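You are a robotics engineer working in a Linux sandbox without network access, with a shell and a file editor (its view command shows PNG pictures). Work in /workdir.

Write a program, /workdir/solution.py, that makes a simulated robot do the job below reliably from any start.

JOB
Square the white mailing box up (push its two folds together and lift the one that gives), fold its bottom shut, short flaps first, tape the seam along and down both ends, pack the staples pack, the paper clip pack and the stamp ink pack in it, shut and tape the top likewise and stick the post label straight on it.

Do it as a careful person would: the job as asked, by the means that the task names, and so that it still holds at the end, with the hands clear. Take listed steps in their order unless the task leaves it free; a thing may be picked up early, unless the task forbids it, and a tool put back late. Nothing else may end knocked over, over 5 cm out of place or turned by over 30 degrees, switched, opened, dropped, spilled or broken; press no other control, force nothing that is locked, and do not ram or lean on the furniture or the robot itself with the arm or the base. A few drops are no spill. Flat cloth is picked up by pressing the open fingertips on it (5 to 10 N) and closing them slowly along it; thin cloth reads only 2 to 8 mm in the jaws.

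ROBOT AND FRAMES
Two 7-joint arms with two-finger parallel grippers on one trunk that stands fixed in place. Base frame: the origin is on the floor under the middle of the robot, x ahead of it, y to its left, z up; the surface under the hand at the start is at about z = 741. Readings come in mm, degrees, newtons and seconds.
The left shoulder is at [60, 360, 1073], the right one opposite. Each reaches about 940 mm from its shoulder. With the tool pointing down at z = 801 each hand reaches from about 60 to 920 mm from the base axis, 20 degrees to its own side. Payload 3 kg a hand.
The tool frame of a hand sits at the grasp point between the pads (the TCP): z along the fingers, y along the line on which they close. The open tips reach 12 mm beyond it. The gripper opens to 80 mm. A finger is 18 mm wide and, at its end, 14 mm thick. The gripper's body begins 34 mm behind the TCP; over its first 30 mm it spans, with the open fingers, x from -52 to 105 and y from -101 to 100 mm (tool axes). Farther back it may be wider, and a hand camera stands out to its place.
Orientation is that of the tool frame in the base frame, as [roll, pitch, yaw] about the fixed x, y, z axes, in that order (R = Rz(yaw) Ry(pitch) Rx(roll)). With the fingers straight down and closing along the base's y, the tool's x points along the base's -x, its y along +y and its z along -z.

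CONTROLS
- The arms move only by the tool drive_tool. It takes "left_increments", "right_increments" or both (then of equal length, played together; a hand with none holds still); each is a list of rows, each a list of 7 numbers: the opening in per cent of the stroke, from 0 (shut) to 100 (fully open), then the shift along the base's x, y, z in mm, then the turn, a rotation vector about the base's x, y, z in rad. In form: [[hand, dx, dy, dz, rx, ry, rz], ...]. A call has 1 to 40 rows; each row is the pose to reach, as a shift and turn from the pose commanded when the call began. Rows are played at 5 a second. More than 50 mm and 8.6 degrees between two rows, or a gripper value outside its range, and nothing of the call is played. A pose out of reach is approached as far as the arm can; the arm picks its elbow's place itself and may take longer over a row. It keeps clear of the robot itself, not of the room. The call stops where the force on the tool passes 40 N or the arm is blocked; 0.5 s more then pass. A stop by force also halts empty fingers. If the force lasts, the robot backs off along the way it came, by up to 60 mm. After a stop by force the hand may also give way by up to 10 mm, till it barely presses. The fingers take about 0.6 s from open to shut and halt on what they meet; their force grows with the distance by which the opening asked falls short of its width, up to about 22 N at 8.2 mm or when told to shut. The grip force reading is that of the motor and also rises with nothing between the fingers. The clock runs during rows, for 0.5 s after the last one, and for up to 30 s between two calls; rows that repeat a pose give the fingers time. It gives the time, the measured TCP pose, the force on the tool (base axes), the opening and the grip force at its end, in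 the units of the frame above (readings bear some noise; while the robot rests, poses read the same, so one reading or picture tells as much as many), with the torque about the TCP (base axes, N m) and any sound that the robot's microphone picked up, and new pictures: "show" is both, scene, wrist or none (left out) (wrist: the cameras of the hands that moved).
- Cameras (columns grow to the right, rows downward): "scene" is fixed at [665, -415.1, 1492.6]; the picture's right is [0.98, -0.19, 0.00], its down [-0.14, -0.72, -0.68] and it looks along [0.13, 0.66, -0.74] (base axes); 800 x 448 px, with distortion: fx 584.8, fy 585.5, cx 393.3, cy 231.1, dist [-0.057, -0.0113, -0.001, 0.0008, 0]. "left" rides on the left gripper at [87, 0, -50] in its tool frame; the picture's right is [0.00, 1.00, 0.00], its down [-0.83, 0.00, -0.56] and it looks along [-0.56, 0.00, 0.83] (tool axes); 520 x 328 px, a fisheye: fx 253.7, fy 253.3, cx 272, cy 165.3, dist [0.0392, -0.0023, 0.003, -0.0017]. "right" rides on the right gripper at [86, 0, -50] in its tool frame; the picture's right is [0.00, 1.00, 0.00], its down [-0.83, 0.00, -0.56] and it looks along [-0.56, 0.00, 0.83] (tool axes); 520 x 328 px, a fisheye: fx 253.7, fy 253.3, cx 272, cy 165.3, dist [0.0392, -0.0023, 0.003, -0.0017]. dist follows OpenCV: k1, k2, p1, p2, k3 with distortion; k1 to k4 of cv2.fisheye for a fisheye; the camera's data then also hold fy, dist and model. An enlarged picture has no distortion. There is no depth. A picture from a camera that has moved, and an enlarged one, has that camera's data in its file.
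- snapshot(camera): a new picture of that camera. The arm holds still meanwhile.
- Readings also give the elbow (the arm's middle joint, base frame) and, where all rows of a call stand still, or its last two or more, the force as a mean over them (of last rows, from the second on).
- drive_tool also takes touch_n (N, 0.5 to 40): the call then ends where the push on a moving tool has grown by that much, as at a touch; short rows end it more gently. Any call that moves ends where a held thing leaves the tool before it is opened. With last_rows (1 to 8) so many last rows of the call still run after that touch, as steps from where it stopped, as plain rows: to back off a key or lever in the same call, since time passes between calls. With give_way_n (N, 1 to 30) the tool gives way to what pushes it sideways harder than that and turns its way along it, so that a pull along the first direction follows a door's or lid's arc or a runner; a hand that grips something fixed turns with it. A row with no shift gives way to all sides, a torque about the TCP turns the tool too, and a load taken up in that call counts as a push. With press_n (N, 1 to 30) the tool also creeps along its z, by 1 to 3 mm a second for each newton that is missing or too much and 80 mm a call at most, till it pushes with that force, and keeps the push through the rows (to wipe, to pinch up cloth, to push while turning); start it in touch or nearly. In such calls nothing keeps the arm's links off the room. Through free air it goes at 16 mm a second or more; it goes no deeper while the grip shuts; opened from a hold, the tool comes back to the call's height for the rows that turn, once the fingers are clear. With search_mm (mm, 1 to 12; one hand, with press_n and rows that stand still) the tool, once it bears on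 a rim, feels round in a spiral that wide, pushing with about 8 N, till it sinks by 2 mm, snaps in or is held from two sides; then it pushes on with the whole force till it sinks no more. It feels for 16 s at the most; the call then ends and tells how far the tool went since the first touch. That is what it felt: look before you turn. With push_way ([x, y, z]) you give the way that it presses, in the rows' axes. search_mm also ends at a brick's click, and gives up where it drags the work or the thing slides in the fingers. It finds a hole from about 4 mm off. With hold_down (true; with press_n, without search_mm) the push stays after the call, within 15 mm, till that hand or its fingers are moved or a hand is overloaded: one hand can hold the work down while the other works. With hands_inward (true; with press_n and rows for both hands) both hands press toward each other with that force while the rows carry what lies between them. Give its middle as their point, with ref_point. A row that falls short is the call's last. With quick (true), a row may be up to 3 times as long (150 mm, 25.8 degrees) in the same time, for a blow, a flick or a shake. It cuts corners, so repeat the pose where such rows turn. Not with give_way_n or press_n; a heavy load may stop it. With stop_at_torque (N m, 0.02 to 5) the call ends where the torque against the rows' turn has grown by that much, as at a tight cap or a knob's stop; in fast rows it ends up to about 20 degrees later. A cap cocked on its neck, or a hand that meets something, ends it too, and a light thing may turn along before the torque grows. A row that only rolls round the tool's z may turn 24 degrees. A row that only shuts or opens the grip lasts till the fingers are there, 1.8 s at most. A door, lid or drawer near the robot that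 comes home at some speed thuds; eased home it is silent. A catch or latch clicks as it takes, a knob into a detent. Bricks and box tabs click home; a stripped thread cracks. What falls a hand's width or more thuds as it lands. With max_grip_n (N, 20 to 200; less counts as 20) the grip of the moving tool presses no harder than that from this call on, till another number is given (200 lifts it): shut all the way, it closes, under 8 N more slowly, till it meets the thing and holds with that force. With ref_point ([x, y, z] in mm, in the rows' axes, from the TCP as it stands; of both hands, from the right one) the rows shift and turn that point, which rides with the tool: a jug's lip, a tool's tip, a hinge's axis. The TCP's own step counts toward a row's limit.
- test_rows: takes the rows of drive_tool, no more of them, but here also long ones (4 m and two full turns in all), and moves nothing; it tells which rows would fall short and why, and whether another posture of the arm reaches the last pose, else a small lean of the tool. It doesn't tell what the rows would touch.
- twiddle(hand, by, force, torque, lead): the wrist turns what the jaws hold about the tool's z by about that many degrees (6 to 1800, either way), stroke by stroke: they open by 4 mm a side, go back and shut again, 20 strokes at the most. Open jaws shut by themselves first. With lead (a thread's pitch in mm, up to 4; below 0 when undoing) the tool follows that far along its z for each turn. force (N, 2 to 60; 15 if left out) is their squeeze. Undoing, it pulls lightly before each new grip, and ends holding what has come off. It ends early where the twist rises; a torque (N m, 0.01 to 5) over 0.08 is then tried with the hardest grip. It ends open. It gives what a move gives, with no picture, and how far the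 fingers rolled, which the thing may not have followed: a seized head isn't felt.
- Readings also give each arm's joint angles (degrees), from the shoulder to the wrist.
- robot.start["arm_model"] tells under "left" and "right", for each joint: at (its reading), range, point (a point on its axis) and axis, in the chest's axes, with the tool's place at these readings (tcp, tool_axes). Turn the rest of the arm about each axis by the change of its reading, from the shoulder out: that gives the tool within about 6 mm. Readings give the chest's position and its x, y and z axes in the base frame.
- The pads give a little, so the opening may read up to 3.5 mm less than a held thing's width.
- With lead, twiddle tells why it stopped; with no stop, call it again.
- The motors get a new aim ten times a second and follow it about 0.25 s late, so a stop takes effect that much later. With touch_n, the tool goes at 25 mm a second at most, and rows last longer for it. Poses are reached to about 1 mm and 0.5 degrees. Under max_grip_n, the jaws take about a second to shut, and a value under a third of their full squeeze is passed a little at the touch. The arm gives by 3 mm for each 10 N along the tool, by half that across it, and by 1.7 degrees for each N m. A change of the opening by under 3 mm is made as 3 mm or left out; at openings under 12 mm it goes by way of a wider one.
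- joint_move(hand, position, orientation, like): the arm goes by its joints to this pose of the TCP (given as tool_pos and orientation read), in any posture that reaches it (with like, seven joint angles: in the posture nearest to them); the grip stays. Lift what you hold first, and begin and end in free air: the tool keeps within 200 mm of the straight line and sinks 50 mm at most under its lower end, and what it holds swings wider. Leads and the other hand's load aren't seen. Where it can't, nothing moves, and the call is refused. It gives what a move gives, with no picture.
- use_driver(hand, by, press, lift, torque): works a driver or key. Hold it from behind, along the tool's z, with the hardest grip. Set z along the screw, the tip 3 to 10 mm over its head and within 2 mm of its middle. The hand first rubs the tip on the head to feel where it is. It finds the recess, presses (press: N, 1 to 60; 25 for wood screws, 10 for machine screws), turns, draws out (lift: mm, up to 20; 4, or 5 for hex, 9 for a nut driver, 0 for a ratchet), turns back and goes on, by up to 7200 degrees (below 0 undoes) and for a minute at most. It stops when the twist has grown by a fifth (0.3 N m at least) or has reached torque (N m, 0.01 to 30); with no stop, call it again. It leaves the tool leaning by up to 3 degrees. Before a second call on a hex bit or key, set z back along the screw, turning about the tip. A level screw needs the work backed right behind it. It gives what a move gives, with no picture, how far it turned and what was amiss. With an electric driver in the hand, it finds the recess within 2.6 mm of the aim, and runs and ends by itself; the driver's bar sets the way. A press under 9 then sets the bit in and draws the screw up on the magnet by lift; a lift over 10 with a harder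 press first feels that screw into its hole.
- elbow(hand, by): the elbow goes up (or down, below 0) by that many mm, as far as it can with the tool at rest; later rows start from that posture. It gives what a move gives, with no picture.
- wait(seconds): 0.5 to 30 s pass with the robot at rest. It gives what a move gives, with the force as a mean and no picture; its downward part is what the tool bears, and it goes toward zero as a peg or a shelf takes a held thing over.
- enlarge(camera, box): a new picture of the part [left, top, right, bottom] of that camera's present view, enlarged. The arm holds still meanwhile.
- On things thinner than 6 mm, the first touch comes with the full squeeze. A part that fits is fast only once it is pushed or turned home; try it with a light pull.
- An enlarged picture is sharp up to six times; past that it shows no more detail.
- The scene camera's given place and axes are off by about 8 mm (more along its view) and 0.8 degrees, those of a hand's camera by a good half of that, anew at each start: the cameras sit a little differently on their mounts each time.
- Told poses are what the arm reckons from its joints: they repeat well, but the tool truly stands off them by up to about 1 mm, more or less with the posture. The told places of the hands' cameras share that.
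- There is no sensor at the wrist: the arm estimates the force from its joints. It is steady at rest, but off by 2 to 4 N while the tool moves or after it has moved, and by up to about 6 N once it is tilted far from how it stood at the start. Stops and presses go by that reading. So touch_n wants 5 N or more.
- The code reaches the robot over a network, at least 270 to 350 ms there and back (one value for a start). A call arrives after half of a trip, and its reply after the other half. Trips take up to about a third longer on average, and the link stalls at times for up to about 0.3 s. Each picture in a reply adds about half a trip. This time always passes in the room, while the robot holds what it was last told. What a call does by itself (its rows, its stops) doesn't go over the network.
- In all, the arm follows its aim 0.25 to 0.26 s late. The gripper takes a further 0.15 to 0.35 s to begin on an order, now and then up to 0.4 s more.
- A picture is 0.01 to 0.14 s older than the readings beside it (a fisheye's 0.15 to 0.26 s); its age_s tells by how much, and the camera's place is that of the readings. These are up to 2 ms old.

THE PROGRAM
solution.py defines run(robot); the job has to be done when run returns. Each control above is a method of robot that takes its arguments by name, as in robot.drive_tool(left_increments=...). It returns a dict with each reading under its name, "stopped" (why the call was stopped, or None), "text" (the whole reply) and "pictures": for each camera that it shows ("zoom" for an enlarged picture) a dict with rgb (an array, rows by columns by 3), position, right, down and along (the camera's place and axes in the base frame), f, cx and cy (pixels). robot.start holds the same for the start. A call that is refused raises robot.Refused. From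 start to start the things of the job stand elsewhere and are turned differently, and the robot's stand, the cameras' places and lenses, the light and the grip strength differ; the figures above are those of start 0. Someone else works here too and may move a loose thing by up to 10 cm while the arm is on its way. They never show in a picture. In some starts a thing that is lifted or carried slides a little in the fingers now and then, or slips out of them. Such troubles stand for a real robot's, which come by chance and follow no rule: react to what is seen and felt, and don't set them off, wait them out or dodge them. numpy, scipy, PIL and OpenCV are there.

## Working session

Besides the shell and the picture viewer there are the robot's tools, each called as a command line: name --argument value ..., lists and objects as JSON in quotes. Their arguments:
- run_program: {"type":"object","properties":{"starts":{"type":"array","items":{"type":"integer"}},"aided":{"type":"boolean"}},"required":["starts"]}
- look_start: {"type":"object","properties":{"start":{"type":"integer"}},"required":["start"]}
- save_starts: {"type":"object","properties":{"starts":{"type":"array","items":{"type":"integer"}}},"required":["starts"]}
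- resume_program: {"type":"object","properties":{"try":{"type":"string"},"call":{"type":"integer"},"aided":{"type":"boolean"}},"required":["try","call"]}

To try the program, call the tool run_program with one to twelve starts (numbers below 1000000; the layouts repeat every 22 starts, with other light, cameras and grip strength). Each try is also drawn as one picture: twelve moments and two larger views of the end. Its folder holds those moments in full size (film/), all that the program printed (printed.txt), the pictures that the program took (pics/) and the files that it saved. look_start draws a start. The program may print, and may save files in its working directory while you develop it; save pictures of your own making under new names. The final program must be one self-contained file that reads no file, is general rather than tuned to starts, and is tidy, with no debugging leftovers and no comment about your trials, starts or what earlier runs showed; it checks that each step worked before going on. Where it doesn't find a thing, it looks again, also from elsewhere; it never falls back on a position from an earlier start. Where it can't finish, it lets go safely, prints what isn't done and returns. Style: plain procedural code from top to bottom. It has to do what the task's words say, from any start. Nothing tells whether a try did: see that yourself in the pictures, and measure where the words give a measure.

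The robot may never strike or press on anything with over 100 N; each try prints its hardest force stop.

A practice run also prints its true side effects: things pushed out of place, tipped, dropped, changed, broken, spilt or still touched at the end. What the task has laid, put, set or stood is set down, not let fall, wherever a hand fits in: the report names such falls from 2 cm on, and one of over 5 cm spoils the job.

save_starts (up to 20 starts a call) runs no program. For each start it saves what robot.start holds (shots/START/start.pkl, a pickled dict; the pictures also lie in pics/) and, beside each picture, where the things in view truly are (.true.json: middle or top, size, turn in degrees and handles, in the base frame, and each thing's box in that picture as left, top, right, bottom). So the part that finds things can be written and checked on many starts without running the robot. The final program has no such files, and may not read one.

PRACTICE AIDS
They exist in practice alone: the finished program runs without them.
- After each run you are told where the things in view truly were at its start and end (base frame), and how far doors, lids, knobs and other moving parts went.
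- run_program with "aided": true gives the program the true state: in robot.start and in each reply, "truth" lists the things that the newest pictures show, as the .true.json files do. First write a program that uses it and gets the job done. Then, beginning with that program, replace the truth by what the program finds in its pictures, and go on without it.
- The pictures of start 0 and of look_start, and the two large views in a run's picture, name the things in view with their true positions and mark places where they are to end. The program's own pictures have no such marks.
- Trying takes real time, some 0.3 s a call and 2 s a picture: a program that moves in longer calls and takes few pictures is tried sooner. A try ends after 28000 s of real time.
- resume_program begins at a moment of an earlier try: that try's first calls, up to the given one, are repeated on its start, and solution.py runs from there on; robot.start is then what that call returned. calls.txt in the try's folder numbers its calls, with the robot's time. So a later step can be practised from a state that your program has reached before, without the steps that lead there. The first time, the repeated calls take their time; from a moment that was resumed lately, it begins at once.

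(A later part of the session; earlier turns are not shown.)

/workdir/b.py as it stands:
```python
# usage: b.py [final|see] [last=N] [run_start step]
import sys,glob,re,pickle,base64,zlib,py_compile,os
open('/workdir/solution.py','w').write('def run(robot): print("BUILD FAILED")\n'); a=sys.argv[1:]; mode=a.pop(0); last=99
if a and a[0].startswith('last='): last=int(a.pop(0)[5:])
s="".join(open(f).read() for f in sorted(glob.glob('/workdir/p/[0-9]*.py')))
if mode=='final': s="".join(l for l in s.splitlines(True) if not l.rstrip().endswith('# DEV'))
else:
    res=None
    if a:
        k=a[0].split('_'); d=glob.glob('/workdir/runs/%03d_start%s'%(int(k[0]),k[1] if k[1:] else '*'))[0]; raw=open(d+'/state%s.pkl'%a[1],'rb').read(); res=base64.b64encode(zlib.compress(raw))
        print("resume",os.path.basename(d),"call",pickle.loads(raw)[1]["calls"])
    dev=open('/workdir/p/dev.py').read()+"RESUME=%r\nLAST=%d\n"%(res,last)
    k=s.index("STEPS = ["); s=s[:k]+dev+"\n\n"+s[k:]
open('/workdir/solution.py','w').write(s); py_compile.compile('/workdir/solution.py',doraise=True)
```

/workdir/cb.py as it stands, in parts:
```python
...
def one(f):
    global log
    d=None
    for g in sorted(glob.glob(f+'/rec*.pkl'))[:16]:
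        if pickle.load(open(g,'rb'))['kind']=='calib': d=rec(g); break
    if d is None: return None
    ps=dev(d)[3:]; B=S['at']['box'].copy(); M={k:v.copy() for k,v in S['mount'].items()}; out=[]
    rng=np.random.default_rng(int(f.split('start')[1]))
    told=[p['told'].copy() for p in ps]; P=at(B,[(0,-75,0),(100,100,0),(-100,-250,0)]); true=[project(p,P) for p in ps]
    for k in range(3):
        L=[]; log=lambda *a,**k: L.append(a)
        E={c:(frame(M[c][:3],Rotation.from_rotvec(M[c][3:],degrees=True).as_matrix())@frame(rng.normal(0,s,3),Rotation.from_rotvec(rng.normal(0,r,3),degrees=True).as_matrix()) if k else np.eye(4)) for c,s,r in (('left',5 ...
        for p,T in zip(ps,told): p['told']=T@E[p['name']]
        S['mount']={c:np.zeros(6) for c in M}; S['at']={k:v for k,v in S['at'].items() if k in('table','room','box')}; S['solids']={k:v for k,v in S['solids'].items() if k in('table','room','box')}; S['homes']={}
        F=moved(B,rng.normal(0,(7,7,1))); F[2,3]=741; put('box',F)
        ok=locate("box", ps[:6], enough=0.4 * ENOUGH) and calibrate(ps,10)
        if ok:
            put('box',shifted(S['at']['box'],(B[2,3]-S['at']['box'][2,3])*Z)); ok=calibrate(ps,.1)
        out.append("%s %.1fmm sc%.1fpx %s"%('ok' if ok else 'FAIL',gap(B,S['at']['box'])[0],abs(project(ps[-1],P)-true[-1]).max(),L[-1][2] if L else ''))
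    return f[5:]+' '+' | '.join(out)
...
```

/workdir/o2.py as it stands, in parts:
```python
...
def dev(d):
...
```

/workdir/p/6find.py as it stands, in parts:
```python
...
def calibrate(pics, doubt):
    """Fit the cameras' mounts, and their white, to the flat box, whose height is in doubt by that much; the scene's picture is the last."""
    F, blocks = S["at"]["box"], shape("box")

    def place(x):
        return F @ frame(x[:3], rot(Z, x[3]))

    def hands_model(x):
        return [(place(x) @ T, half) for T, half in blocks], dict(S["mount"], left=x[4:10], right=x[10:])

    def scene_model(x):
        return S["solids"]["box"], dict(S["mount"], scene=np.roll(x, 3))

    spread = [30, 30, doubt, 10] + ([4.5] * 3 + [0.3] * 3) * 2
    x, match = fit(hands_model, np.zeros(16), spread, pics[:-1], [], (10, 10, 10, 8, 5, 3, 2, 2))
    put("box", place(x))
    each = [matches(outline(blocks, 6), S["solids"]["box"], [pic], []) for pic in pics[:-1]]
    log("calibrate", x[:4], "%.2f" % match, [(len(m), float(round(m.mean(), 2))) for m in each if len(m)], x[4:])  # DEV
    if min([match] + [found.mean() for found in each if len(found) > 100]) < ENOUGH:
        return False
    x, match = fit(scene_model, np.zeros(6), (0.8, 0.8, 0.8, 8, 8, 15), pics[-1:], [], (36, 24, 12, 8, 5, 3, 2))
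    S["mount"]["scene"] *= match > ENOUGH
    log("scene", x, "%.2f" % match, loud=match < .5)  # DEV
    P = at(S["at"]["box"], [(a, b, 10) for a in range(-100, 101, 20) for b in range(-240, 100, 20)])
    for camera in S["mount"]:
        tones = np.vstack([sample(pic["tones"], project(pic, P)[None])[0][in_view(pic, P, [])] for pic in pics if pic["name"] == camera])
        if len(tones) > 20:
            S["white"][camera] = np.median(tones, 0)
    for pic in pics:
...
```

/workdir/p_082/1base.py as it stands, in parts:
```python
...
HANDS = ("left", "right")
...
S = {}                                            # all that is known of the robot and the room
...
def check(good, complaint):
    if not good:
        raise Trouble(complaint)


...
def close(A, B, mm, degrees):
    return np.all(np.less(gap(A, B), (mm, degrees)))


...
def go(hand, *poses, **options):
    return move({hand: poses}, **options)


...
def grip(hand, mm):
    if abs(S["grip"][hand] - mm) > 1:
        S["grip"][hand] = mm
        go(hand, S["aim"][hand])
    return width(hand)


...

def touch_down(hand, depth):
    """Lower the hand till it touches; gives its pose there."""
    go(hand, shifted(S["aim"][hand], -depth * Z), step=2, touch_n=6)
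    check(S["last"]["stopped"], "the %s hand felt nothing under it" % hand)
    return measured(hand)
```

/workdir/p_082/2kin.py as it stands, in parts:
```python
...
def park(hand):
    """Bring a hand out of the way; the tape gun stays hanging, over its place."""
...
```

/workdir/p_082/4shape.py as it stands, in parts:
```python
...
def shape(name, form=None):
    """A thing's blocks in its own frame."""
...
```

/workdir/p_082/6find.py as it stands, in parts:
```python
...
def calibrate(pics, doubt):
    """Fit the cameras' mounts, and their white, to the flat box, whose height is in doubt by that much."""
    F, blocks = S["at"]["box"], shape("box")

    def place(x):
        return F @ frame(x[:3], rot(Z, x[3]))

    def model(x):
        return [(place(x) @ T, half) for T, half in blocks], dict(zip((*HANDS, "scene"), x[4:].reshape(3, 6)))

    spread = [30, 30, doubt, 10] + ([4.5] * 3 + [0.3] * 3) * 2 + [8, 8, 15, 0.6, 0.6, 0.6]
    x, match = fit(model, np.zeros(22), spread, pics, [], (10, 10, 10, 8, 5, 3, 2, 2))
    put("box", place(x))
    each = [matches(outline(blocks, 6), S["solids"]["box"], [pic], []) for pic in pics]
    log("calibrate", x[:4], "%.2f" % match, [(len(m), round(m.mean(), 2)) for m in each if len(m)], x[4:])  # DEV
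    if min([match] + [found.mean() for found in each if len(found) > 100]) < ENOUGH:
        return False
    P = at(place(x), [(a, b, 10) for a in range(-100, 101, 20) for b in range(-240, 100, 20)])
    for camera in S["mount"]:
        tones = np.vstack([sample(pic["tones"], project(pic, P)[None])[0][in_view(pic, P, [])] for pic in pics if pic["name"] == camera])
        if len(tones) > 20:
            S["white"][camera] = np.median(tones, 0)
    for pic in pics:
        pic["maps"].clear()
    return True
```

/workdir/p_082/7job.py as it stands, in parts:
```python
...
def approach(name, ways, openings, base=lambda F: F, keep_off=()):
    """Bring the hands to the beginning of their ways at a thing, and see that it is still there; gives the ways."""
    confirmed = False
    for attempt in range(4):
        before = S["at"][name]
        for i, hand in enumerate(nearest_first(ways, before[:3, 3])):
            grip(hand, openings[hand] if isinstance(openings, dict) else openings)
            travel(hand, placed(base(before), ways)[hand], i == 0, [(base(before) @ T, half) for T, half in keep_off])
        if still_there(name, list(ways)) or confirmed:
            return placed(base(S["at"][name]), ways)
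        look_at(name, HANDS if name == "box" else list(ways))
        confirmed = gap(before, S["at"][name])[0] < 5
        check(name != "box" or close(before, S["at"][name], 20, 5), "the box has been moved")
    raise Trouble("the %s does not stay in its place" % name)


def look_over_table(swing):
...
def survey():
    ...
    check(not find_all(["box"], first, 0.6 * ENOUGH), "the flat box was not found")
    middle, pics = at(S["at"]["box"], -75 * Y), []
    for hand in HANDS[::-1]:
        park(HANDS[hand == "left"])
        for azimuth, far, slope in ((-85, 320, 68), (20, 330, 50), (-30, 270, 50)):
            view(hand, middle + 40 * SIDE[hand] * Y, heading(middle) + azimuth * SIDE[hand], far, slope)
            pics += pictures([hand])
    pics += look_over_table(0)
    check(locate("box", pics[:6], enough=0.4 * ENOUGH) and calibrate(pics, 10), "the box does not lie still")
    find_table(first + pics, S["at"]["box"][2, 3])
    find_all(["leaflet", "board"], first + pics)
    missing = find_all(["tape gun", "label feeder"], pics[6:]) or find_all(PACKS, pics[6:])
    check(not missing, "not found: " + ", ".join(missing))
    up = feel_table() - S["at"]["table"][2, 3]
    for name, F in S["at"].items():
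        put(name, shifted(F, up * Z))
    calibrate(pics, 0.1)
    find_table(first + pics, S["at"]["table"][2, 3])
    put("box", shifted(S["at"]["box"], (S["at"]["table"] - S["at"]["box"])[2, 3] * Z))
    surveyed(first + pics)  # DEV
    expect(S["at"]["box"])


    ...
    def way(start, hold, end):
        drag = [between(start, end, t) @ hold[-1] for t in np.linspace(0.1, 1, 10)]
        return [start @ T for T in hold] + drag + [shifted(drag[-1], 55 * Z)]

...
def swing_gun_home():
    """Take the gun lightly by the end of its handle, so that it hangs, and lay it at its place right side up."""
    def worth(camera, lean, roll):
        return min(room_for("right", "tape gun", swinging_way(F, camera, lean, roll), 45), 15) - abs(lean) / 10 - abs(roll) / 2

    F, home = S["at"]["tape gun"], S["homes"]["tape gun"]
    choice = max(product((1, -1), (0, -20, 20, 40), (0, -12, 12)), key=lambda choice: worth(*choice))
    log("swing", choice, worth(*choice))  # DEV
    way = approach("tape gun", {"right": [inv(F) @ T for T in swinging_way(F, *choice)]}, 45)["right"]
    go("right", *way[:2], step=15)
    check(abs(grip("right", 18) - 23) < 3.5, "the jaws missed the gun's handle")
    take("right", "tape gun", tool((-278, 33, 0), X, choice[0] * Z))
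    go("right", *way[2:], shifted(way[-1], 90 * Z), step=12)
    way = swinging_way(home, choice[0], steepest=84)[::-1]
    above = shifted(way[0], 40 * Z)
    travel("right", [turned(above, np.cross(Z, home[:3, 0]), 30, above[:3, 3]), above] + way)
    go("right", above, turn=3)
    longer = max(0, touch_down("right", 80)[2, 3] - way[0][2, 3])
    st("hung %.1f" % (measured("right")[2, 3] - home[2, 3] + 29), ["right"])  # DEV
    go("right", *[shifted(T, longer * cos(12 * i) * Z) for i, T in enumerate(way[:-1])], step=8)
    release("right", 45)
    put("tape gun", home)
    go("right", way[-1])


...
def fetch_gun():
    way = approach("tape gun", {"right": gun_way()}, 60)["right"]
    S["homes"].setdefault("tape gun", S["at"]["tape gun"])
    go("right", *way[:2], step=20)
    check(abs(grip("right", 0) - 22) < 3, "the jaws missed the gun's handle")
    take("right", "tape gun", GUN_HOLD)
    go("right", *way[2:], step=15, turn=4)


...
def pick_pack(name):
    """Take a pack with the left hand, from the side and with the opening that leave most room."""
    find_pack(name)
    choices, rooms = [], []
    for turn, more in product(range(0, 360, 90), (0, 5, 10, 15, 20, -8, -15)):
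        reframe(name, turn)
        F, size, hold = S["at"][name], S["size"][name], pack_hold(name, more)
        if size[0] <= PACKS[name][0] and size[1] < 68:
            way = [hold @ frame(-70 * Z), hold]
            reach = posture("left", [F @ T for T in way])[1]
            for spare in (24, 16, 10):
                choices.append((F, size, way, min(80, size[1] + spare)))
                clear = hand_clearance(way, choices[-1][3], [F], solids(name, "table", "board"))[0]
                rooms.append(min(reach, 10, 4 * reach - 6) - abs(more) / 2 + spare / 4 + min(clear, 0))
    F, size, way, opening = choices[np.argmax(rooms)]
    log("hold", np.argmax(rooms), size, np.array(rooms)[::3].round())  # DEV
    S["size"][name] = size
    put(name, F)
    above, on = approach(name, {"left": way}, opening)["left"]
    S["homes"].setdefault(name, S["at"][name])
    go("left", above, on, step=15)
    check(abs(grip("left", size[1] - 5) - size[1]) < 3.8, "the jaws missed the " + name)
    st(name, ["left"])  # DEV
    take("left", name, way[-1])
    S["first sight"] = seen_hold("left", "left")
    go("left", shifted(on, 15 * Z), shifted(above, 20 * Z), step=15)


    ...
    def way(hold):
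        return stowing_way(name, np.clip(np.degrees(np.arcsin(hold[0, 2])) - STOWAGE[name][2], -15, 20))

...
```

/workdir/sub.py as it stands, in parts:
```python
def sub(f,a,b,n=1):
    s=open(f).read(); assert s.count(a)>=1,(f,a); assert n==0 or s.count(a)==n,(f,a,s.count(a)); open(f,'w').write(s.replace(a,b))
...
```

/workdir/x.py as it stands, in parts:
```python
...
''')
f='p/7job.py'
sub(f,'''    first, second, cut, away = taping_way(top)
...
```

```bash
cd /workdir; awk '/== 14/,/== 15/' runs/082_start112/log.txt | grep -v "^    \|^$" | cut -c1-230 | head -34; echo; awk '/== 16/,/== 17/' runs/082_start113/log.txt | grep -v "^    \|^$" | cut -c1-330 | head -40
```

```text
450  == 14 pack the stamp ink pack call 450 clock 930 real 1111 cpu 104
450  travel left [  5.7  21.3   0.2 106.2  -0.1  52.6   0.6] room 36
450  route left free 35 ends 35
456    locate stamp ink pack rec 54 0.65 moved [0.4 0.6 0.2] err [-1.8  0.5 -0.6 -2.7]
456  hold 0 [70. 36. 36.] [  16.   14.   11.    8.    6.   12.    8.   16.  -61. -156. -272. -950.   12.    8.]
457  travel left [ -18.    42.6   24.6  101.7  -44.8   24.  -139.9] room 12
460    check stamp ink pack rec 55 0.50 moved [ 1.3 -1.1  3.5] err [-0.6 -0.7 -0.6  0.8]
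461 !!   ! 461 drive_tool stopped in row 6 (left hand): the force on the tool passed its limit at 40 N (the readings are from after the stop); the commanded pose is now the measured one
461    File "solution.py", line 2032, in carry_out
  File "solution.py", line 1787, in stow
  File "solution.py", line 1745, in pick_pack
  File "solution.py", line 192, in go
  File "solution.py", line 186, in move
  File "solution.py", line 40, in check
<run_path>.Trouble: stopped in row 6 (left hand): the force on the tool passed its limit at 40 N (the readings are from after the stop); the commanded pose is now the measured one
461  at call 461 L [785.5 288.  796.1] F[-0.5  0.2  1.3] w59.9 R [ 488.4 -324.1 1057.9] F[-1.4 -1.2 -2. ] w79.9 stopped in row 6 (left hand): the force on the tool passed its limit at 40 N (the readings are from after the stop); t
464  babof=90 fbof=90 lbof=91 batf=-63 ftf=-64 baw=92 lw=88 rw=88
466  travel left [ -2.8  -3.8  22.7 123.6   4.8  56.9 -41.5] room 35
469  travel right [ 18.3   2.9   7.3 115.8   2.6  58.2 -40.8] room 58
473    locate box rec 57 0.69 moved [ 0.2  0.5 -0.1] err [-1.1  0.4 -0.3  0.3] [ 87. -63.  -0. -64.   0.] [-0.  0. -0. -1.  0.]
473  travel left [ -13.1   28.2   43.8  112.5  -25.5   29.3 -180.3] room 29
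477    check box rec 58 0.67 moved [-0.3 -0.3  0.1] err [-1.3  0.2 -0.3  0.4] [ 88. -63.  -0. -63.   0.] [ 0.  1. -0. -0.  0.]
478 !! stamp ink pack share 0.000
478  travel left [ 15.4  13.6 -14.  102.9   1.8  67.5 -24.4] room 35
478  route left free 45 ends 45
483  travel left [  8.3  14.1   1.8 101.8   1.7  67.6  29. ] room 37
486    fits 66/73 66/74 63/91 38/59 66/74 66/73 37/56 40/74 50/77 50/81 31/46 29/31
486 !!   fallen stamp ink pack rec 60 0.66 at [813.3 338.4 753.7] true [809.0, 340.0, 764.0] up [ 0.2 10.  -0.4] yaw 7
486  travel left [ 2.3 32.8 -0.7 87.6  0.5 63.5 -0.1] room 35
489    fits 70/79 71/80 70/82 67/85 71/80 71/80 67/85 58/83 51/77 54/84 37/48 53/81
489 !!   fallen stamp ink pack rec 61 0.71 at [813.1 339.5 754.9] true [809.0, 340.0, 764.0] up [ 0.3 10.   0.2] yaw 9
489  hold 0 [70. 36. 36.] [  16.   14.   11.    8.    6.   12.    8.  -68. -138. -272. -830. -676.   12.    8.]
490  travel left [ -12.7   46.2   15.1   94.5  -33.5   21.4 -146.1] room 17
493    check stamp ink pack rec 62 0.49 moved [-4.1 -0.2  0.9] err [ 0.1 -1.5 -0.6  0.5]

495  == 16 turn it back for taping call 495 clock 996 real 1195 cpu 112
495  place [ 120.  -543.1    0. ] -11.0 room 14 clear 32
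495  turn right [-420.9 -441.5 -383.8 -402.2   15.5  -92.7   14.5   14.5 -162.9 -134.6 -164.2 -167.7   22.8   19.2   22.8  -75.7]
495  travel left [-16.4 -12.5  27.8 132.6   6.8  58.7   7.3] room 35
498  travel right [-17.2  35.8  70.3 131.9 -96.   80.7  48.7] room 39
498  route right free 29 ends 29
504    check box rec 62 0.46 moved [11.6  1.6 -0.5] err [11.6  1.6 -0.4 -0.8] [ 87. -65. 103. -60.  91.] [-0. -0. 11.  2. -3.]
505  travel right [-80.5  50.9 107.6 127.9 -48.9  74.3  -2. ] room 46
505  route right free 38 ends 38
510  travel left [ 13.7  13.   19.2 103.8  -1.9  60.8 -39.7] room 36
514    locate box rec 63 0.65 moved [ 0.1  0.1 -0. ] err [ 0.1  0.2 -0.4 -0.4] [ 87. -65.  93. -62.  96.] [-0. -0.  2. -0.  2.]
515  travel right [-17.2  35.9  70.3 131.9 -96.   80.8  48.7] room 39
515  route right free 27 ends 29
521    check box rec 64 0.45 moved [11.2  1.5 -0.7] err [11.3  1.6 -0.4 -1.1] [ 87. -65. 102. -61.  91.] [-0. -0. 11.  2. -3.]
524    File "solution.py", line 2032, in carry_out
  File "solution.py", line 1847, in turn_for_taping
  File "solution.py", line 1454, in turn_box
  File "solution.py", line 192, in go
  File "solution.py", line 184, in move
<run_path>.Trouble: a hand fell short of its way
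524  at call 524 L [ 592.7   27.4 1066.7] F[-0.3  0.1  0. ] w80.0 R [546.3 -71.6 896.8] F[-1.2  0.3  2.4] w3.5 right hand out of reach, approached as far as the arm can: row 7 (row 7: the arm would meet the other arm; short by 6.0 mm and 6.0 degrees)
527  babof=90 lbof=90 rbof=90 batf=-28 ftf=-65 ltf=91 rtf=94 baw=92 lw=88 rw=88
530  travel left [ 11.6  13.2  21.4 103.9  -2.5  60.8 -39.3] room 36
533  travel right [-80.5  50.9 107.6 127.9 -48.9  74.3  -2. ] room 46
533  route right free 16 ends 16
540    locate box rec 66 0.64 moved [-0.   0.7  0.1] err [ 0.5  0.  -0.4 -0.3] [ 87. -65.  93. -47.  97.] [ 0. -1.  2. -0.  2.]
540  place [ 140.  -543.1    0. ] -11.0 room 14 clear 41
540  turn left [-340.4 -343.9 -374.9 -378.4   14.9  -86.    22.7    0.7 -208.5 -306.6 -170.8 -174.3   22.7   19.3   22.7  -21.2]
540  travel right [-123.    70.1  124.8  149.8  -50.6   88.6   32.6] room 24
543  travel left [  39.8   17.7   -3.9  123.3 -100.6    4.1   17.3] room 34
543  route left free 30 ends 30
549    check box rec 67 0.49 moved [12.3 -0.4 -0.2] err [12.8 -0.5 -0.4 -0.5] [ 88. -64.  90. -46.  86.] [ 1.  0. -1.  0. -8.]
550  travel left [ 20.6  12.5  11.6 103.9   0.1  60.8 -41. ] room 39
550  route left free 40 ends 40
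554  travel right [-78.1  56.8 107.9 127.3 -53.4  78.7   1. ] room 42
558    locate box rec 68 0.64 moved [-0.2 -0.1 -0. ] err [ 0.3 -0.  -0.4 -0.3] [ 87. -65.  93. -47.  97.] [ 0. -1.  1. -0.  3.]
559  travel left [  39.8   17.8   -3.9  123.3 -100.5    4.1   17.3] room 35
559  route left free 30 ends 30
565    check box rec 69 0.48 moved [11.8  0.7 -0.4] err [12.1  0.6 -0.4 -0.7] [ 88. -66.  90. -46.  85.] [ 0. -1. -2.  1. -9.]
571  travel left [ 13.5  13.9  19.3 102.4  -2.3  61.4 -39.6] room 36
```

```bash
cd /workdir && python3 - <<'E'
from sub import *
sub('p/1base.py','''def touch_down(hand, depth):''','''def ease(hand, *poses):
    """Go gently up to a loose thing, which may have been moved meanwhile."""
    go(hand, *poses, step=5, touch_n=12)
    check(not S["last"]["stopped"], "the %s hand met something on its way" % hand)


def touch_down(hand, depth):''')
sub('p/7job.py','''    go("left", above, on, step=15)
''','''    ease("left", above, on)
''')
sub('p/7job.py','''    S["homes"].setdefault(name, S["at"][name])
    ease("left", above, on)
    check(abs(grip("left", size[1] - 5) - size[1]) < 3.8, "the jaws missed the " + name)
''','''    ease("left", above, on)
    S["homes"].setdefault(name, S["at"][name])
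    check(abs(grip("left", size[1] - 5) - size[1]) < 3.8, "the jaws missed the " + name)
''')
sub('p/7job.py','''    S["homes"].setdefault("tape gun", S["at"]["tape gun"])
    go("right", *way[:2], step=20)
    check(abs(grip("right", 0) - 22) < 3, "the jaws missed the gun's handle")
''','''    ease("right", *way[:2])
    check(abs(grip("right", 0) - 22) < 3, "the jaws missed the gun's handle")
    S["homes"].setdefault("tape gun", S["at"]["tape gun"])
''')
sub('p/7job.py','''    go("right", *way[:2], step=15)
    go("right", *way[2:], step=4)
    for opening''','''    ease("right", *way[:2])
    go("right", *way[2:], step=4)
    for opening''')
sub('p/7job.py','''    go("right", *way[:2], step=15)
    check(abs(grip("right", 18)''','''    ease("right", *way[:2])
    check(abs(grip("right", 18)''')
sub('p/7job.py','''        check(name != "box" or close(before, S["at"][name], 20, 5), "the box has been moved")
''','''        check(name != "box" or close(before, S["at"][name], 20, 5), "the box has been moved")
        for hand in set(HANDS) - set(ways) - set(S["held"]):
            park(hand)
''')
E
cat p/4shape.py; python3 tl.py 082; python3 mv.py 082; grep -h "!!" runs/082*/log.txt | grep -v "travel\|label \[\|fallen" | cut -c1-200
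```

```text
STANCES = {"lying": frame((0, 0, HALF_W + 3), np.column_stack([Y, Z, X])), "standing": frame((0, 0, STANDING - HALF_H)),
           "on end": frame((0, 0, HALF_L + 3), rot(Y, -90)), "upright": frame((0, 0, UPRIGHT - HALF_H))}
GUN_HOLD = tool((-175, 33, 0), -Z, -X)            # the gun's frame: at the roller, x from the handle, y toward the roll


def box_blocks(stance, shear, upper, lower, taped):
    """Walls, flaps and tape; the flaps' angles, inward from open, go round the box from a long one on."""
    lean = 2 * HALF_W * np.array([-cos(shear), sin(shear), 0])
    A, B = np.outer((-HALF_L, HALF_L), X) - (HALF_W * Y if stance == "lying" else lean / 2)
    corners, blocks = [A, B, B + lean, A + lean, A], []
    pose = STANCES[stance] @ frame(R=rot(Z, (shear - 90) * (stance == "on end")))
    for i in range(4):
        wall = pose @ frame((corners[i] + corners[i + 1]) / 2, rot(Z, heading(corners[i + 1] - corners[i])))
        half, hinge = (HALF_W, HALF_H - 3.5) if i % 2 else (HALF_L, HALF_H)
        blocks.append(block(wall, (-half, -3, -hinge), (half, 0, hinge)))
        for up, angle in ((1, -upper[i]), (-1, 180 + lower)):
            blocks.append(block(wall @ frame((0, -1.5, up * hinge), rot(X, angle)), (3 - half, -1.5, 0), (half - 3, 1.5, FLAP)))
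    return blocks + [block(pose, (-HALF_L - 3, -24, HALF_H + 1.5), (HALF_L + 3, 24, HALF_H + 2.3))] * taped


def shape(name, form=None):
    """A thing's blocks in its own frame."""
    if name == "box":
        return box_blocks(**form or S["form"])
    if name in PACKS:
        return [block(np.eye(4), np.multiply(S["size"][name], (-.5, -.5, 0)), np.multiply(S["size"][name], (.5, .5, 1)))]
    if name == "leaflet":
        return [block(frame(3.5 * Z, rot(Y, 30)), (0, -210, 0), (3, 210, 297))]
    corners = {"tape gun": [((-295, 22, -15), (-165, 44, 15)), ((-160, 6, -29), (-52, 114, 29)), ((-60, -12, -29), (12, 45, 29))],
               "label feeder": [((33, -59, -75), (140, 59, -2.5)), ((0, -30, -0.2), (100, 30, 0.2))],
               "label": [((-50, -30, 0), (50, 30, 0.4))],
               "board": [((-85, -95, 0), (85, 95, 8))],
               "table": [((0, -1200, -40), (800, 0, 0))],
               "room": [((-1500, -15, -800), (900, 400, 1500)), ((550, -1200, 0), (800, 0, 60)),
                        ((-150, -1800, -800), (900, -1305, 1500))]}
    return [block(np.eye(4), *c) for c in corners[name]]


def put(name, F):
    """Take note of where a thing is."""
    S["at"][name] = F
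    blocks = S["solids"][name] = [(F @ T, half) for T, half in shape(name)]
    if name == "box":
        S["solids"]["wings"] = [blocks.pop(3 * i + 1) for i in (2, 0) if S["form"]["upper"][i] < -30]


def middle_of(name):
    return at(S["at"][name], np.mean([T[:3, 3] for T, half in shape(name)], 0))


def reframe(name, turn):
    """Take note of a pack as standing on its lowest face, its longer side along x or turned from there."""
    R, size = S["at"][name][:3, :3], np.array(S["size"][name])
    up = np.argmax(np.abs(R[2]))
    long = np.argmax(size * (np.arange(3) != up))
    F = facing(tool(middle_of(name), R[:, up] * R[2, up], R[:, long])) @ frame(R=rot(Z, turn))
    S["size"][name] = np.abs(F[:3, :3].T @ R).round() @ size
    put(name, F @ frame(-size[up] / 2 * Z))


def reform(F=None, short=None, long=None, **form):
    """Take note of what has been done to the box."""
    S["form"].update(form)
    S["form"]["upper"] = [old if new is None else new for old, new in zip(S["form"]["upper"], (long, short) * 2)]
    put("box", S["at"]["box"] if F is None else F)


def take(hand, name, hold):
    """Take note that a hand holds a thing; the hold is the tool's pose in the thing's frame."""
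    S["solids"].pop(name, None)
    S["held"][hand] = name, hold


def leave(hand):
    """Take note that a hand's load is on the table under it."""
    name, hold = S["held"].pop(hand)
    T = measured(hand) @ inv(hold)
    put(name, frame((*T[:2, 3], S["at"][name][2, 3]), rot(Z, heading(T[:3, 1]) - 90)))


def release(hand, opening):
    leave(hand)
    grip(hand, opening)


def carried():
    return [(measured(hand) @ inv(hold) @ T, half) for hand, (name, hold) in S["held"].items() if name != "label" for T, half in shape(name)]
82_start112  62(-3)  59(-0)  79(-4)  80(-0)
82_start113  64(+4)  58(+1)  79(+3)  80(-0)
82_start114  66(-4)  59(-0)  79(+4)  80(+0)
82_start115  65(-6)  60(+0)  79(-7)  80(-0)
82_start116  64(-3)  60(+0)  79(+6)  80(-0)
82_start117  65(+4)  59(+1)  80(+2)  80(+0)
82_start118  63(-2)  58(+0)  80(-3)  80(-1)
82_start119
82_start120  61(+0)  58(+0)  80(-1)  80(-0)
82_start121  67(+7)  60(+0)  79(+5)  80(-0)
82_start122  60(-3)  59(-1)  80(-4)  80(-1)
82_start123  64(+2)  60(-0)  80(+2)  80(-0)
82_start112 ink 63/3 calls 460-464 step 14
82_start113 
82_start114 
82_start115 
82_start116 
82_start117 
82_start118 
82_start119 
82_start120 
82_start121 clip 10/2 calls 440-444 step 13
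82_start122 
82_start123 gun 7/3 calls 41-74 step 2
461 !!   ! 461 drive_tool stopped in row 6 (left hand): the force on the tool passed its limit at 40 N (the readings are from after the stop); the commanded pose is now the measured one
478 !! stamp ink pack share 0.000
175 !!   check box rec 24 0.45 moved [0.9 0.4 0.1] err [ 1.1 -0.3 -0.4 -0.1] [91.  1. 83.  0. 94.] [  0.   0. -10.   0.   1.]
332 !!   check box rec 36 0.36 moved [ 0.  -0.4 -1.7] err [-1.1  0.1 -0.4 -1.5] [88.  0.  0.  0.  0.] [ 1. -0. -0. -0.  0.]
590 !!   check box rec 71 0.45 moved [ 1.1 -0.2 -0.6] err [ 0.5 -0.1 -0.4 -0.2] [ 87. -58.  91. -19.  95.] [-1.  7. -0. -1.  1.]
708 !!   check box rec 82 0.38 moved [ 0.5 15.4 -0.4] err [-0.2 15.8 -0.4 -0. ] [87. 90. 90. 90. 90.] [-1. -0. -1. -0. -4.]
725 !!   check box rec 84 0.37 moved [ 2.3 13.3 -0.8] err [ 0.8 15.6 -0.4 -0.4] [86. 90. 90. 90. 90.] [-2. -0. -1. -0. -4.]
743 !!   check box rec 85 0.31 moved [ 5.6 14.1 -1.4] err [ 4.1 15.9 -0.4 -0.9] [87. 90. 90. 90. 90.] [-0. -0. -1. -0. -4.]
756 !!   check box rec 87 0.31 moved [ 2.2 14.8 -0.9] err [ 1.5 15.2 -0.4 -0.6] [86. 90. 90. 90. 90.] [-2. -0. -1. -0. -4.]
475 !! route left free 3 ends 3
441 !!   ! 441 drive_tool stopped in row 5 (left hand): the held thing left the tool; the commanded pose is now the measured one
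458 !! paper clip pack share 0.000
676 !!   locate label rec 78 0.53 moved [-3.3 -2.3 -0.5] err [-0.9 -4.4  0.  -0.7]
```

```bash
cd /workdir && python3 - <<'E'
from sub import *
f='p/6find.py'
sub(f,'''whose height is in doubt by that much; the scene's picture is the last."""
    F, blocks = S["at"]["box"], shape("box")
''','''whose height is in doubt by that much."""
    F, blocks = S["at"]["box"], shape("box")
    near, far = ([pic for pic in pics if pic["name"] in cameras] for cameras in (HANDS, ["scene"]))
''')
sub(f,'spread, pics[:-1], [], (10, 10','spread, near, [], (10, 10')
sub(f,'for pic in pics[:-1]]','for pic in near]')
sub(f,'pics[-1:], [], (36, 24','far, [], (36, 24')
f='p/7job.py'
sub(f,'calibrate(pics, 10)','calibrate(pics + first[-1:], 10)')
sub(f,'calibrate(pics, 0.1)','calibrate(pics + first[-1:], 0.1)')
sub('cb.py',"ps=dev(d)[3:];","ps=dev(d); ps=ps[3:]+ps[2:3];")
E
python3 cb.py 082 080_start73 075_start[56]0
```

```text
075_start50 ok 0.0mm sc1.5px 0.77 | ok 0.2mm sc1.4px 0.78 | ok 0.1mm sc1.1px 0.68
075_start60 ok 0.0mm sc2.7px 0.76 | ok 0.2mm sc2.2px 0.77 | ok 0.2mm sc2.2px 0.73
080_start73 ok 0.0mm sc0.1px 0.80 | ok 0.1mm sc26.6px 0.23 | ok 0.1mm sc0.4px 0.80
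082_start112 ok 0.0mm sc0.3px 0.80 | ok 0.1mm sc0.3px 0.80 | ok 0.1mm sc0.3px 0.80
082_start113 ok 0.0mm sc7.0px 0.79 | ok 0.0mm sc7.1px 0.75 | ok 0.2mm sc6.6px 0.79
082_start114 ok 0.0mm sc3.2px 0.82 | ok 0.1mm sc3.5px 0.75 | ok 0.1mm sc3.0px 0.80
082_start115 ok 0.0mm sc0.1px 0.81 | ok 0.1mm sc0.1px 0.81 | ok 0.2mm sc0.3px 0.80
082_start116 ok 0.0mm sc0.6px 0.78 | ok 0.1mm sc0.9px 0.78 | ok 0.1mm sc0.6px 0.78
082_start117 ok 0.0mm sc0.2px 0.85 | ok 0.0mm sc0.6px 0.86 | ok 0.0mm sc0.6px 0.81
082_start118 ok 0.0mm sc0.1px 0.81 | ok 0.0mm sc0.3px 0.80 | ok 0.2mm sc0.6px 0.81
082_start120 ok 0.0mm sc0.1px 0.83 | ok 0.1mm sc0.3px 0.83 | ok 0.1mm sc0.3px 0.83
082_start121 ok 0.0mm sc0.2px 0.83 | ok 0.3mm sc0.4px 0.84 | ok 0.1mm sc0.3px 0.84
082_start122 ok 0.0mm sc1.5px 0.76 | ok 0.2mm sc1.6px 0.75 | ok 0.0mm sc1.8px 0.77
082_start123 ok 0.0mm sc1.3px 0.81 | ok 0.1mm sc1.4px 0.80 | ok 0.1mm sc1.7px 0.80
```

```bash
cd /workdir && timeout 550 python3 dry.py 3 13 2>&1 | tail -8; python3 b.py see && wc solution.py
```

```text
 3 step 20 tilt 65 room 8 {} []
13 step 20 tilt 36 room 9 {} []
  2065  14345 102137 solution.py
```

run_program --starts '[119,124,125,126,127,128,129,130,131,132,133,135]' --aided true

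```text
start 119: the program ran to its end; ended at 1430 s after 689 calls; force stops 0; side effects: none; picture: runs/083_start119/film.png
truly, at the start (base frame, mm): staples pack middle [779.0, 320.0, 756.0], turned -85.0 degrees; white mailing box inside top [669.0, 11.0, 809.0], turned -101.0 degrees; paper clip pack middle [869.0, 321.0, 754.0], turned -95.0 degrees; stamp ink pack middle [826.0, 226.0, 757.0], turned -1.0 degrees; post label middle [850.0, -333.0, 806.0], turned -92.0 degrees; white mailing box right bottom flap middle [594.0, -163.0, 735.0], turned to -0.0 degrees (shut 90.0, open 0.0); white mailing box back bottom flap middle [597.0, -127.0, 742.0], turned to 0.0 degrees (shut 90.0, open 0.0); white mailing box right wall middle [677.0, -179.0, 735.0], turned to 2.0 degrees (shut 90.0, open 0.0); white mailing box back wall middle [684.0, -144.0, 742.0], turned to 178.0 degrees (shut 90.0, open 0.0); white mailing box right top flap middle [761.0, -195.0, 735.0], turned to -0.0 degrees (shut 90.0, open 0.0); white mailing box back top flap middle [771.0, -161.0, 742.0], turned to 0.0 degrees (shut 90.0, open 0.0); red tape gun middle [636.0, -424.0, 760.0], turned -84.0 degrees; white mailing box front bottom flap middle [625.0, 20.0, 733.0], turned to 0.0 degrees (shut 90.0, open 0.0); label feeder middle [883.0, -334.0, 768.0], turned -92.0 degrees; white mailing box left bottom flap middle [636.0, 54.0, 739.0], turned to 0.0 degrees (shut 90.0, open 0.0); white mailing box left wall middle [719.0, 37.0, 739.0], turned to 2.0 degrees (shut 90.0, open 0.0)
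truly, at the end (base frame, mm): white mailing box middle [647.0, -46.0, 783.0], turned 173.0 degrees; post label middle [655.0, 72.0, 836.0], turned -97.0 degrees; red tape gun middle [635.0, -425.0, 760.0], turned -84.0 degrees; white mailing box right top flap middle [580.0, 40.0, 828.0], turned to 92.4 degrees (shut 90.0, open 0.0); white mailing box front top flap middle [652.0, -8.0, 834.0], turned to 90.3 degrees (shut 90.0, open 0.0); white mailing box back top flap middle [654.0, 69.0, 834.0], turned to 90.3 degrees (shut 90.0, open 0.0); white mailing box back wall middle [659.0, 107.0, 783.0], turned to 92.5 degrees (shut 90.0, open 0.0); white mailing box right wall middle [542.0, 43.0, 783.0], turned to 87.5 degrees (shut 90.0, open 0.0)
truly, parts that move: white mailing box right bottom flap turns from 90 (shut) to 0 (open) degrees: -0 at the start, -0.1 to 151.4 on the way, 89.7 at the end; white mailing box back bottom flap turns from 90 (shut) to 0 (open) degrees: 0 at the start, 0 to 90.4 on the way, 90 at the end; white mailing box right wall turns from 90 (shut) to 0 (open) degrees: 2 at the start, 2 to 135 on the way, 87.5 at the end; white mailing box back wall turns from 90 (shut) to 0 (open) degrees: 178 at the start, 45 to 178 on the way, 92.5 at the end; white mailing box right top flap turns from 90 (shut) to 0 (open) degrees: -0 at the start, -0 to 152.5 on the way, 92.4 at the end; white mailing box back top flap turns from 90 (shut) to 0 (open) degrees: 0 at the start, -106.1 to 90.4 on the way, 90.3 at the end; white mailing box front bottom flap turns from 90 (shut) to 0 (open) degrees: 0 at the start, 0 to 90.4 on the way, 90 at the end; white mailing box left bottom flap turns from 90 (shut) to 0 (open) degrees: 0 at the start, 0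 to 153.5 on the way, 90.1 at the end
end: step 20 calls 685 clock 1420 real 1457

start 124: the program ran to its end; ended at 1445 s after 679 calls; force stops 0; side effects: none; picture: runs/083_start124/film.png
truly, at the start (base frame, mm): white mailing box middle [730.0, -17.0, 746.0], turned -103.0 degrees; staples pack middle [811.0, 267.0, 770.0], turned -89.0 degrees; white mailing box inside top [687.0, -6.0, 823.0], turned -103.0 degrees; paper clip pack middle [901.0, 262.0, 767.0], turned -99.0 degrees; stamp ink pack middle [851.0, 169.0, 770.0], turned -5.0 degrees; post label middle [825.0, -370.0, 820.0], turned -68.0 degrees; white mailing box right bottom flap middle [605.0, -177.0, 749.0], turned to -0.0 degrees (shut 90.0, open 0.0); white mailing box back bottom flap middle [609.0, -142.0, 755.0], turned to 0.0 degrees (shut 90.0, open 0.0); white mailing box left bottom flap middle [656.0, 37.0, 753.0], turned to 0.0 degrees (shut 90.0, open 0.0); white mailing box right wall middle [687.0, -197.0, 749.0], turned to 2.0 degrees (shut 90.0, open 0.0); white mailing box back wall middle [696.0, -163.0, 755.0], turned to 178.0 degrees (shut 90.0, open 0.0); order board middle [854.0, 224.0, 748.0], turned -93.0 degrees; white mailing box front bottom flap middle [644.0, 4.0, 746.0], turned to 0.0 degrees (shut 90.0, open 0.0); white mailing box left wall middle [738.0, 17.0, 753.0], turned to 2.0 degrees (shut 90.0, open 0.0); red tape gun middle [625.0, -457.0, 773.0], turned -85.0 degrees; white mailing box back top flap middle [782.0, -183.0, 755.0], turned to 0.0 degrees (shut 90.0, open 0.0)
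truly, at the end (base frame, mm): white mailing box middle [655.0, -78.0, 797.0], turned 171.0 degrees; post label middle [669.0, 41.0, 850.0], turned -99.0 degrees; red tape gun middle [627.0, -453.0, 773.0], turned -85.0 degrees; white mailing box right top flap middle [591.0, 11.0, 842.0], turned to 93.1 degrees (shut 90.0, open 0.0); white mailing box front top flap middle [661.0, -41.0, 847.0], turned to 90.3 degrees (shut 90.0, open 0.0); white mailing box back top flap middle [667.0, 36.0, 847.0], turned to 90.3 degrees (shut 90.0, open 0.0); white mailing box back wall middle [673.0, 74.0, 797.0], turned to 92.5 degrees (shut 90.0, open 0.0); white mailing box right wall middle [553.0, 15.0, 797.0], turned to 87.5 degrees (shut 90.0, open 0.0)
truly, parts that move: white mailing box right bottom flap turns from 90 (shut) to 0 (open) degrees: -0 at the start, -0.1 to 154.4 on the way, 90.6 at the end; white mailing box back bottom flap turns from 90 (shut) to 0 (open) degrees: 0 at the start, 0 to 90.4 on the way, 90.1 at the end; white mailing box left bottom flap turns from 90 (shut) to 0 (open) degrees: 0 at the start, 0 to 151.7 on the way, 89.7 at the end; white mailing box right wall turns from 90 (shut) to 0 (open) degrees: 2 at the start, 2 to 135 on the way, 87.5 at the end; white mailing box back wall turns from 90 (shut) to 0 (open) degrees: 178 at the start, 45 to 178 on the way, 92.5 at the end; white mailing box front bottom flap turns from 90 (shut) to 0 (open) degrees: 0 at the start, 0 to 90.4 on the way, 90 at the end; white mailing box left wall turns from 90 (shut) to 0 (open) degrees: 2 at the start, 2 to 135 on the way, 87.5 at the end; white mailing box back top flap turns from 90 (shut) to 0 (open) degrees: 0 at the start, -106.5 to 90.4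 on the way, 90.3 at the end
end: step 20 calls 674 clock 1433 real 1462

start 125: the program ran to its end; ended at 1509 s after 700 calls; force stops 0; side effects: none; picture: runs/083_start125/film.png
truly, at the start (base frame, mm): white mailing box middle [701.0, -101.0, 751.0], turned -70.0 degrees; staples pack middle [796.0, 181.0, 774.0], turned -96.0 degrees; white mailing box inside top [659.0, -117.0, 827.0], turned -70.0 degrees; paper clip pack middle [885.0, 165.0, 772.0], turned -106.0 degrees; stamp ink pack middle [824.0, 79.0, 775.0], turned -12.0 degrees; post label middle [748.0, -431.0, 824.0], turned -119.0 degrees; white mailing box back bottom flap middle [669.0, -273.0, 760.0], turned to 0.0 degrees (shut 90.0, open 0.0); white mailing box front bottom flap middle [617.0, -132.0, 751.0], turned to 0.0 degrees (shut 90.0, open 0.0); white mailing box left bottom flap middle [609.0, -98.0, 757.0], turned to 0.0 degrees (shut 90.0, open 0.0); order board middle [834.0, 134.0, 753.0], turned -100.0 degrees; white mailing box right bottom flap middle [685.0, -304.0, 753.0], turned to -0.0 degrees (shut 90.0, open 0.0); white mailing box left wall middle [689.0, -68.0, 757.0], turned to 2.0 degrees (shut 90.0, open 0.0); white mailing box left top flap middle [768.0, -39.0, 757.0], turned to 0.0 degrees (shut 90.0, open 0.0); white mailing box back wall middle [753.0, -242.0, 760.0], turned to 178.0 degrees (shut 90.0, open 0.0); white mailing box front top flap middle [784.0, -70.0, 751.0], turned to 0.0 degrees (shut 90.0, open 0.0); white mailing box back top flap middle [836.0, -211.0, 760.0], turned to 0.0 degrees (shut 90.0, open 0.0)
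truly, at the end (base frame, mm): white mailing box middle [653.0, -170.0, 801.0], turned -178.0 degrees; post label middle [643.0, -51.0, 854.0], turned -88.0 degrees; red tape gun middle [570.0, -532.0, 778.0], turned -105.0 degrees; white mailing box back top flap middle [641.0, -55.0, 852.0], turned to 90.3 degrees (shut 90.0, open 0.0); white mailing box back wall middle [640.0, -17.0, 801.0], turned to 92.5 degrees (shut 90.0, open 0.0); white mailing box right top flap middle [572.0, -95.0, 846.0], turned to 93.8 degrees (shut 90.0, open 0.0); white mailing box front top flap middle [651.0, -132.0, 852.0], turned to 90.3 degrees (shut 90.0, open 0.0); white mailing box right wall middle [534.0, -98.0, 801.0], turned to 87.5 degrees (shut 90.0, open 0.0)
truly, parts that move: white mailing box back bottom flap turns from 90 (shut) to 0 (open) degrees: 0 at the start, 0 to 90.4 on the way, 90.1 at the end; white mailing box front bottom flap turns from 90 (shut) to 0 (open) degrees: 0 at the start, -0.1 to 90.4 on the way, 90 at the end; white mailing box left bottom flap turns from 90 (shut) to 0 (open) degrees: 0 at the start, 0 to 151.9 on the way, 89.7 at the end; white mailing box right bottom flap turns from 90 (shut) to 0 (open) degrees: -0 at the start, -0.1 to 154.3 on the way, 90.5 at the end; white mailing box left wall turns from 90 (shut) to 0 (open) degrees: 2 at the start, 2 to 135 on the way, 87.5 at the end; white mailing box left top flap turns from 90 (shut) to 0 (open) degrees: 0 at the start, 0 to 151.5 on the way, 91.7 at the end; white mailing box back wall turns from 90 (shut) to 0 (open) degrees: 178 at the start, 45 to 178 on the way, 92.5 at the end; white mailing box front top flap turns from 90 (shut) to 0 (open) degrees: 0 at the start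, -106.3 to 90.4 on the way, 90.3 at the end
end: step 20 calls 695 clock 1497 real 1482

start 126: the program ran to its end; ended at 1410 s after 681 calls; force stops 0; side effects: none; picture: runs/083_start126/film.png
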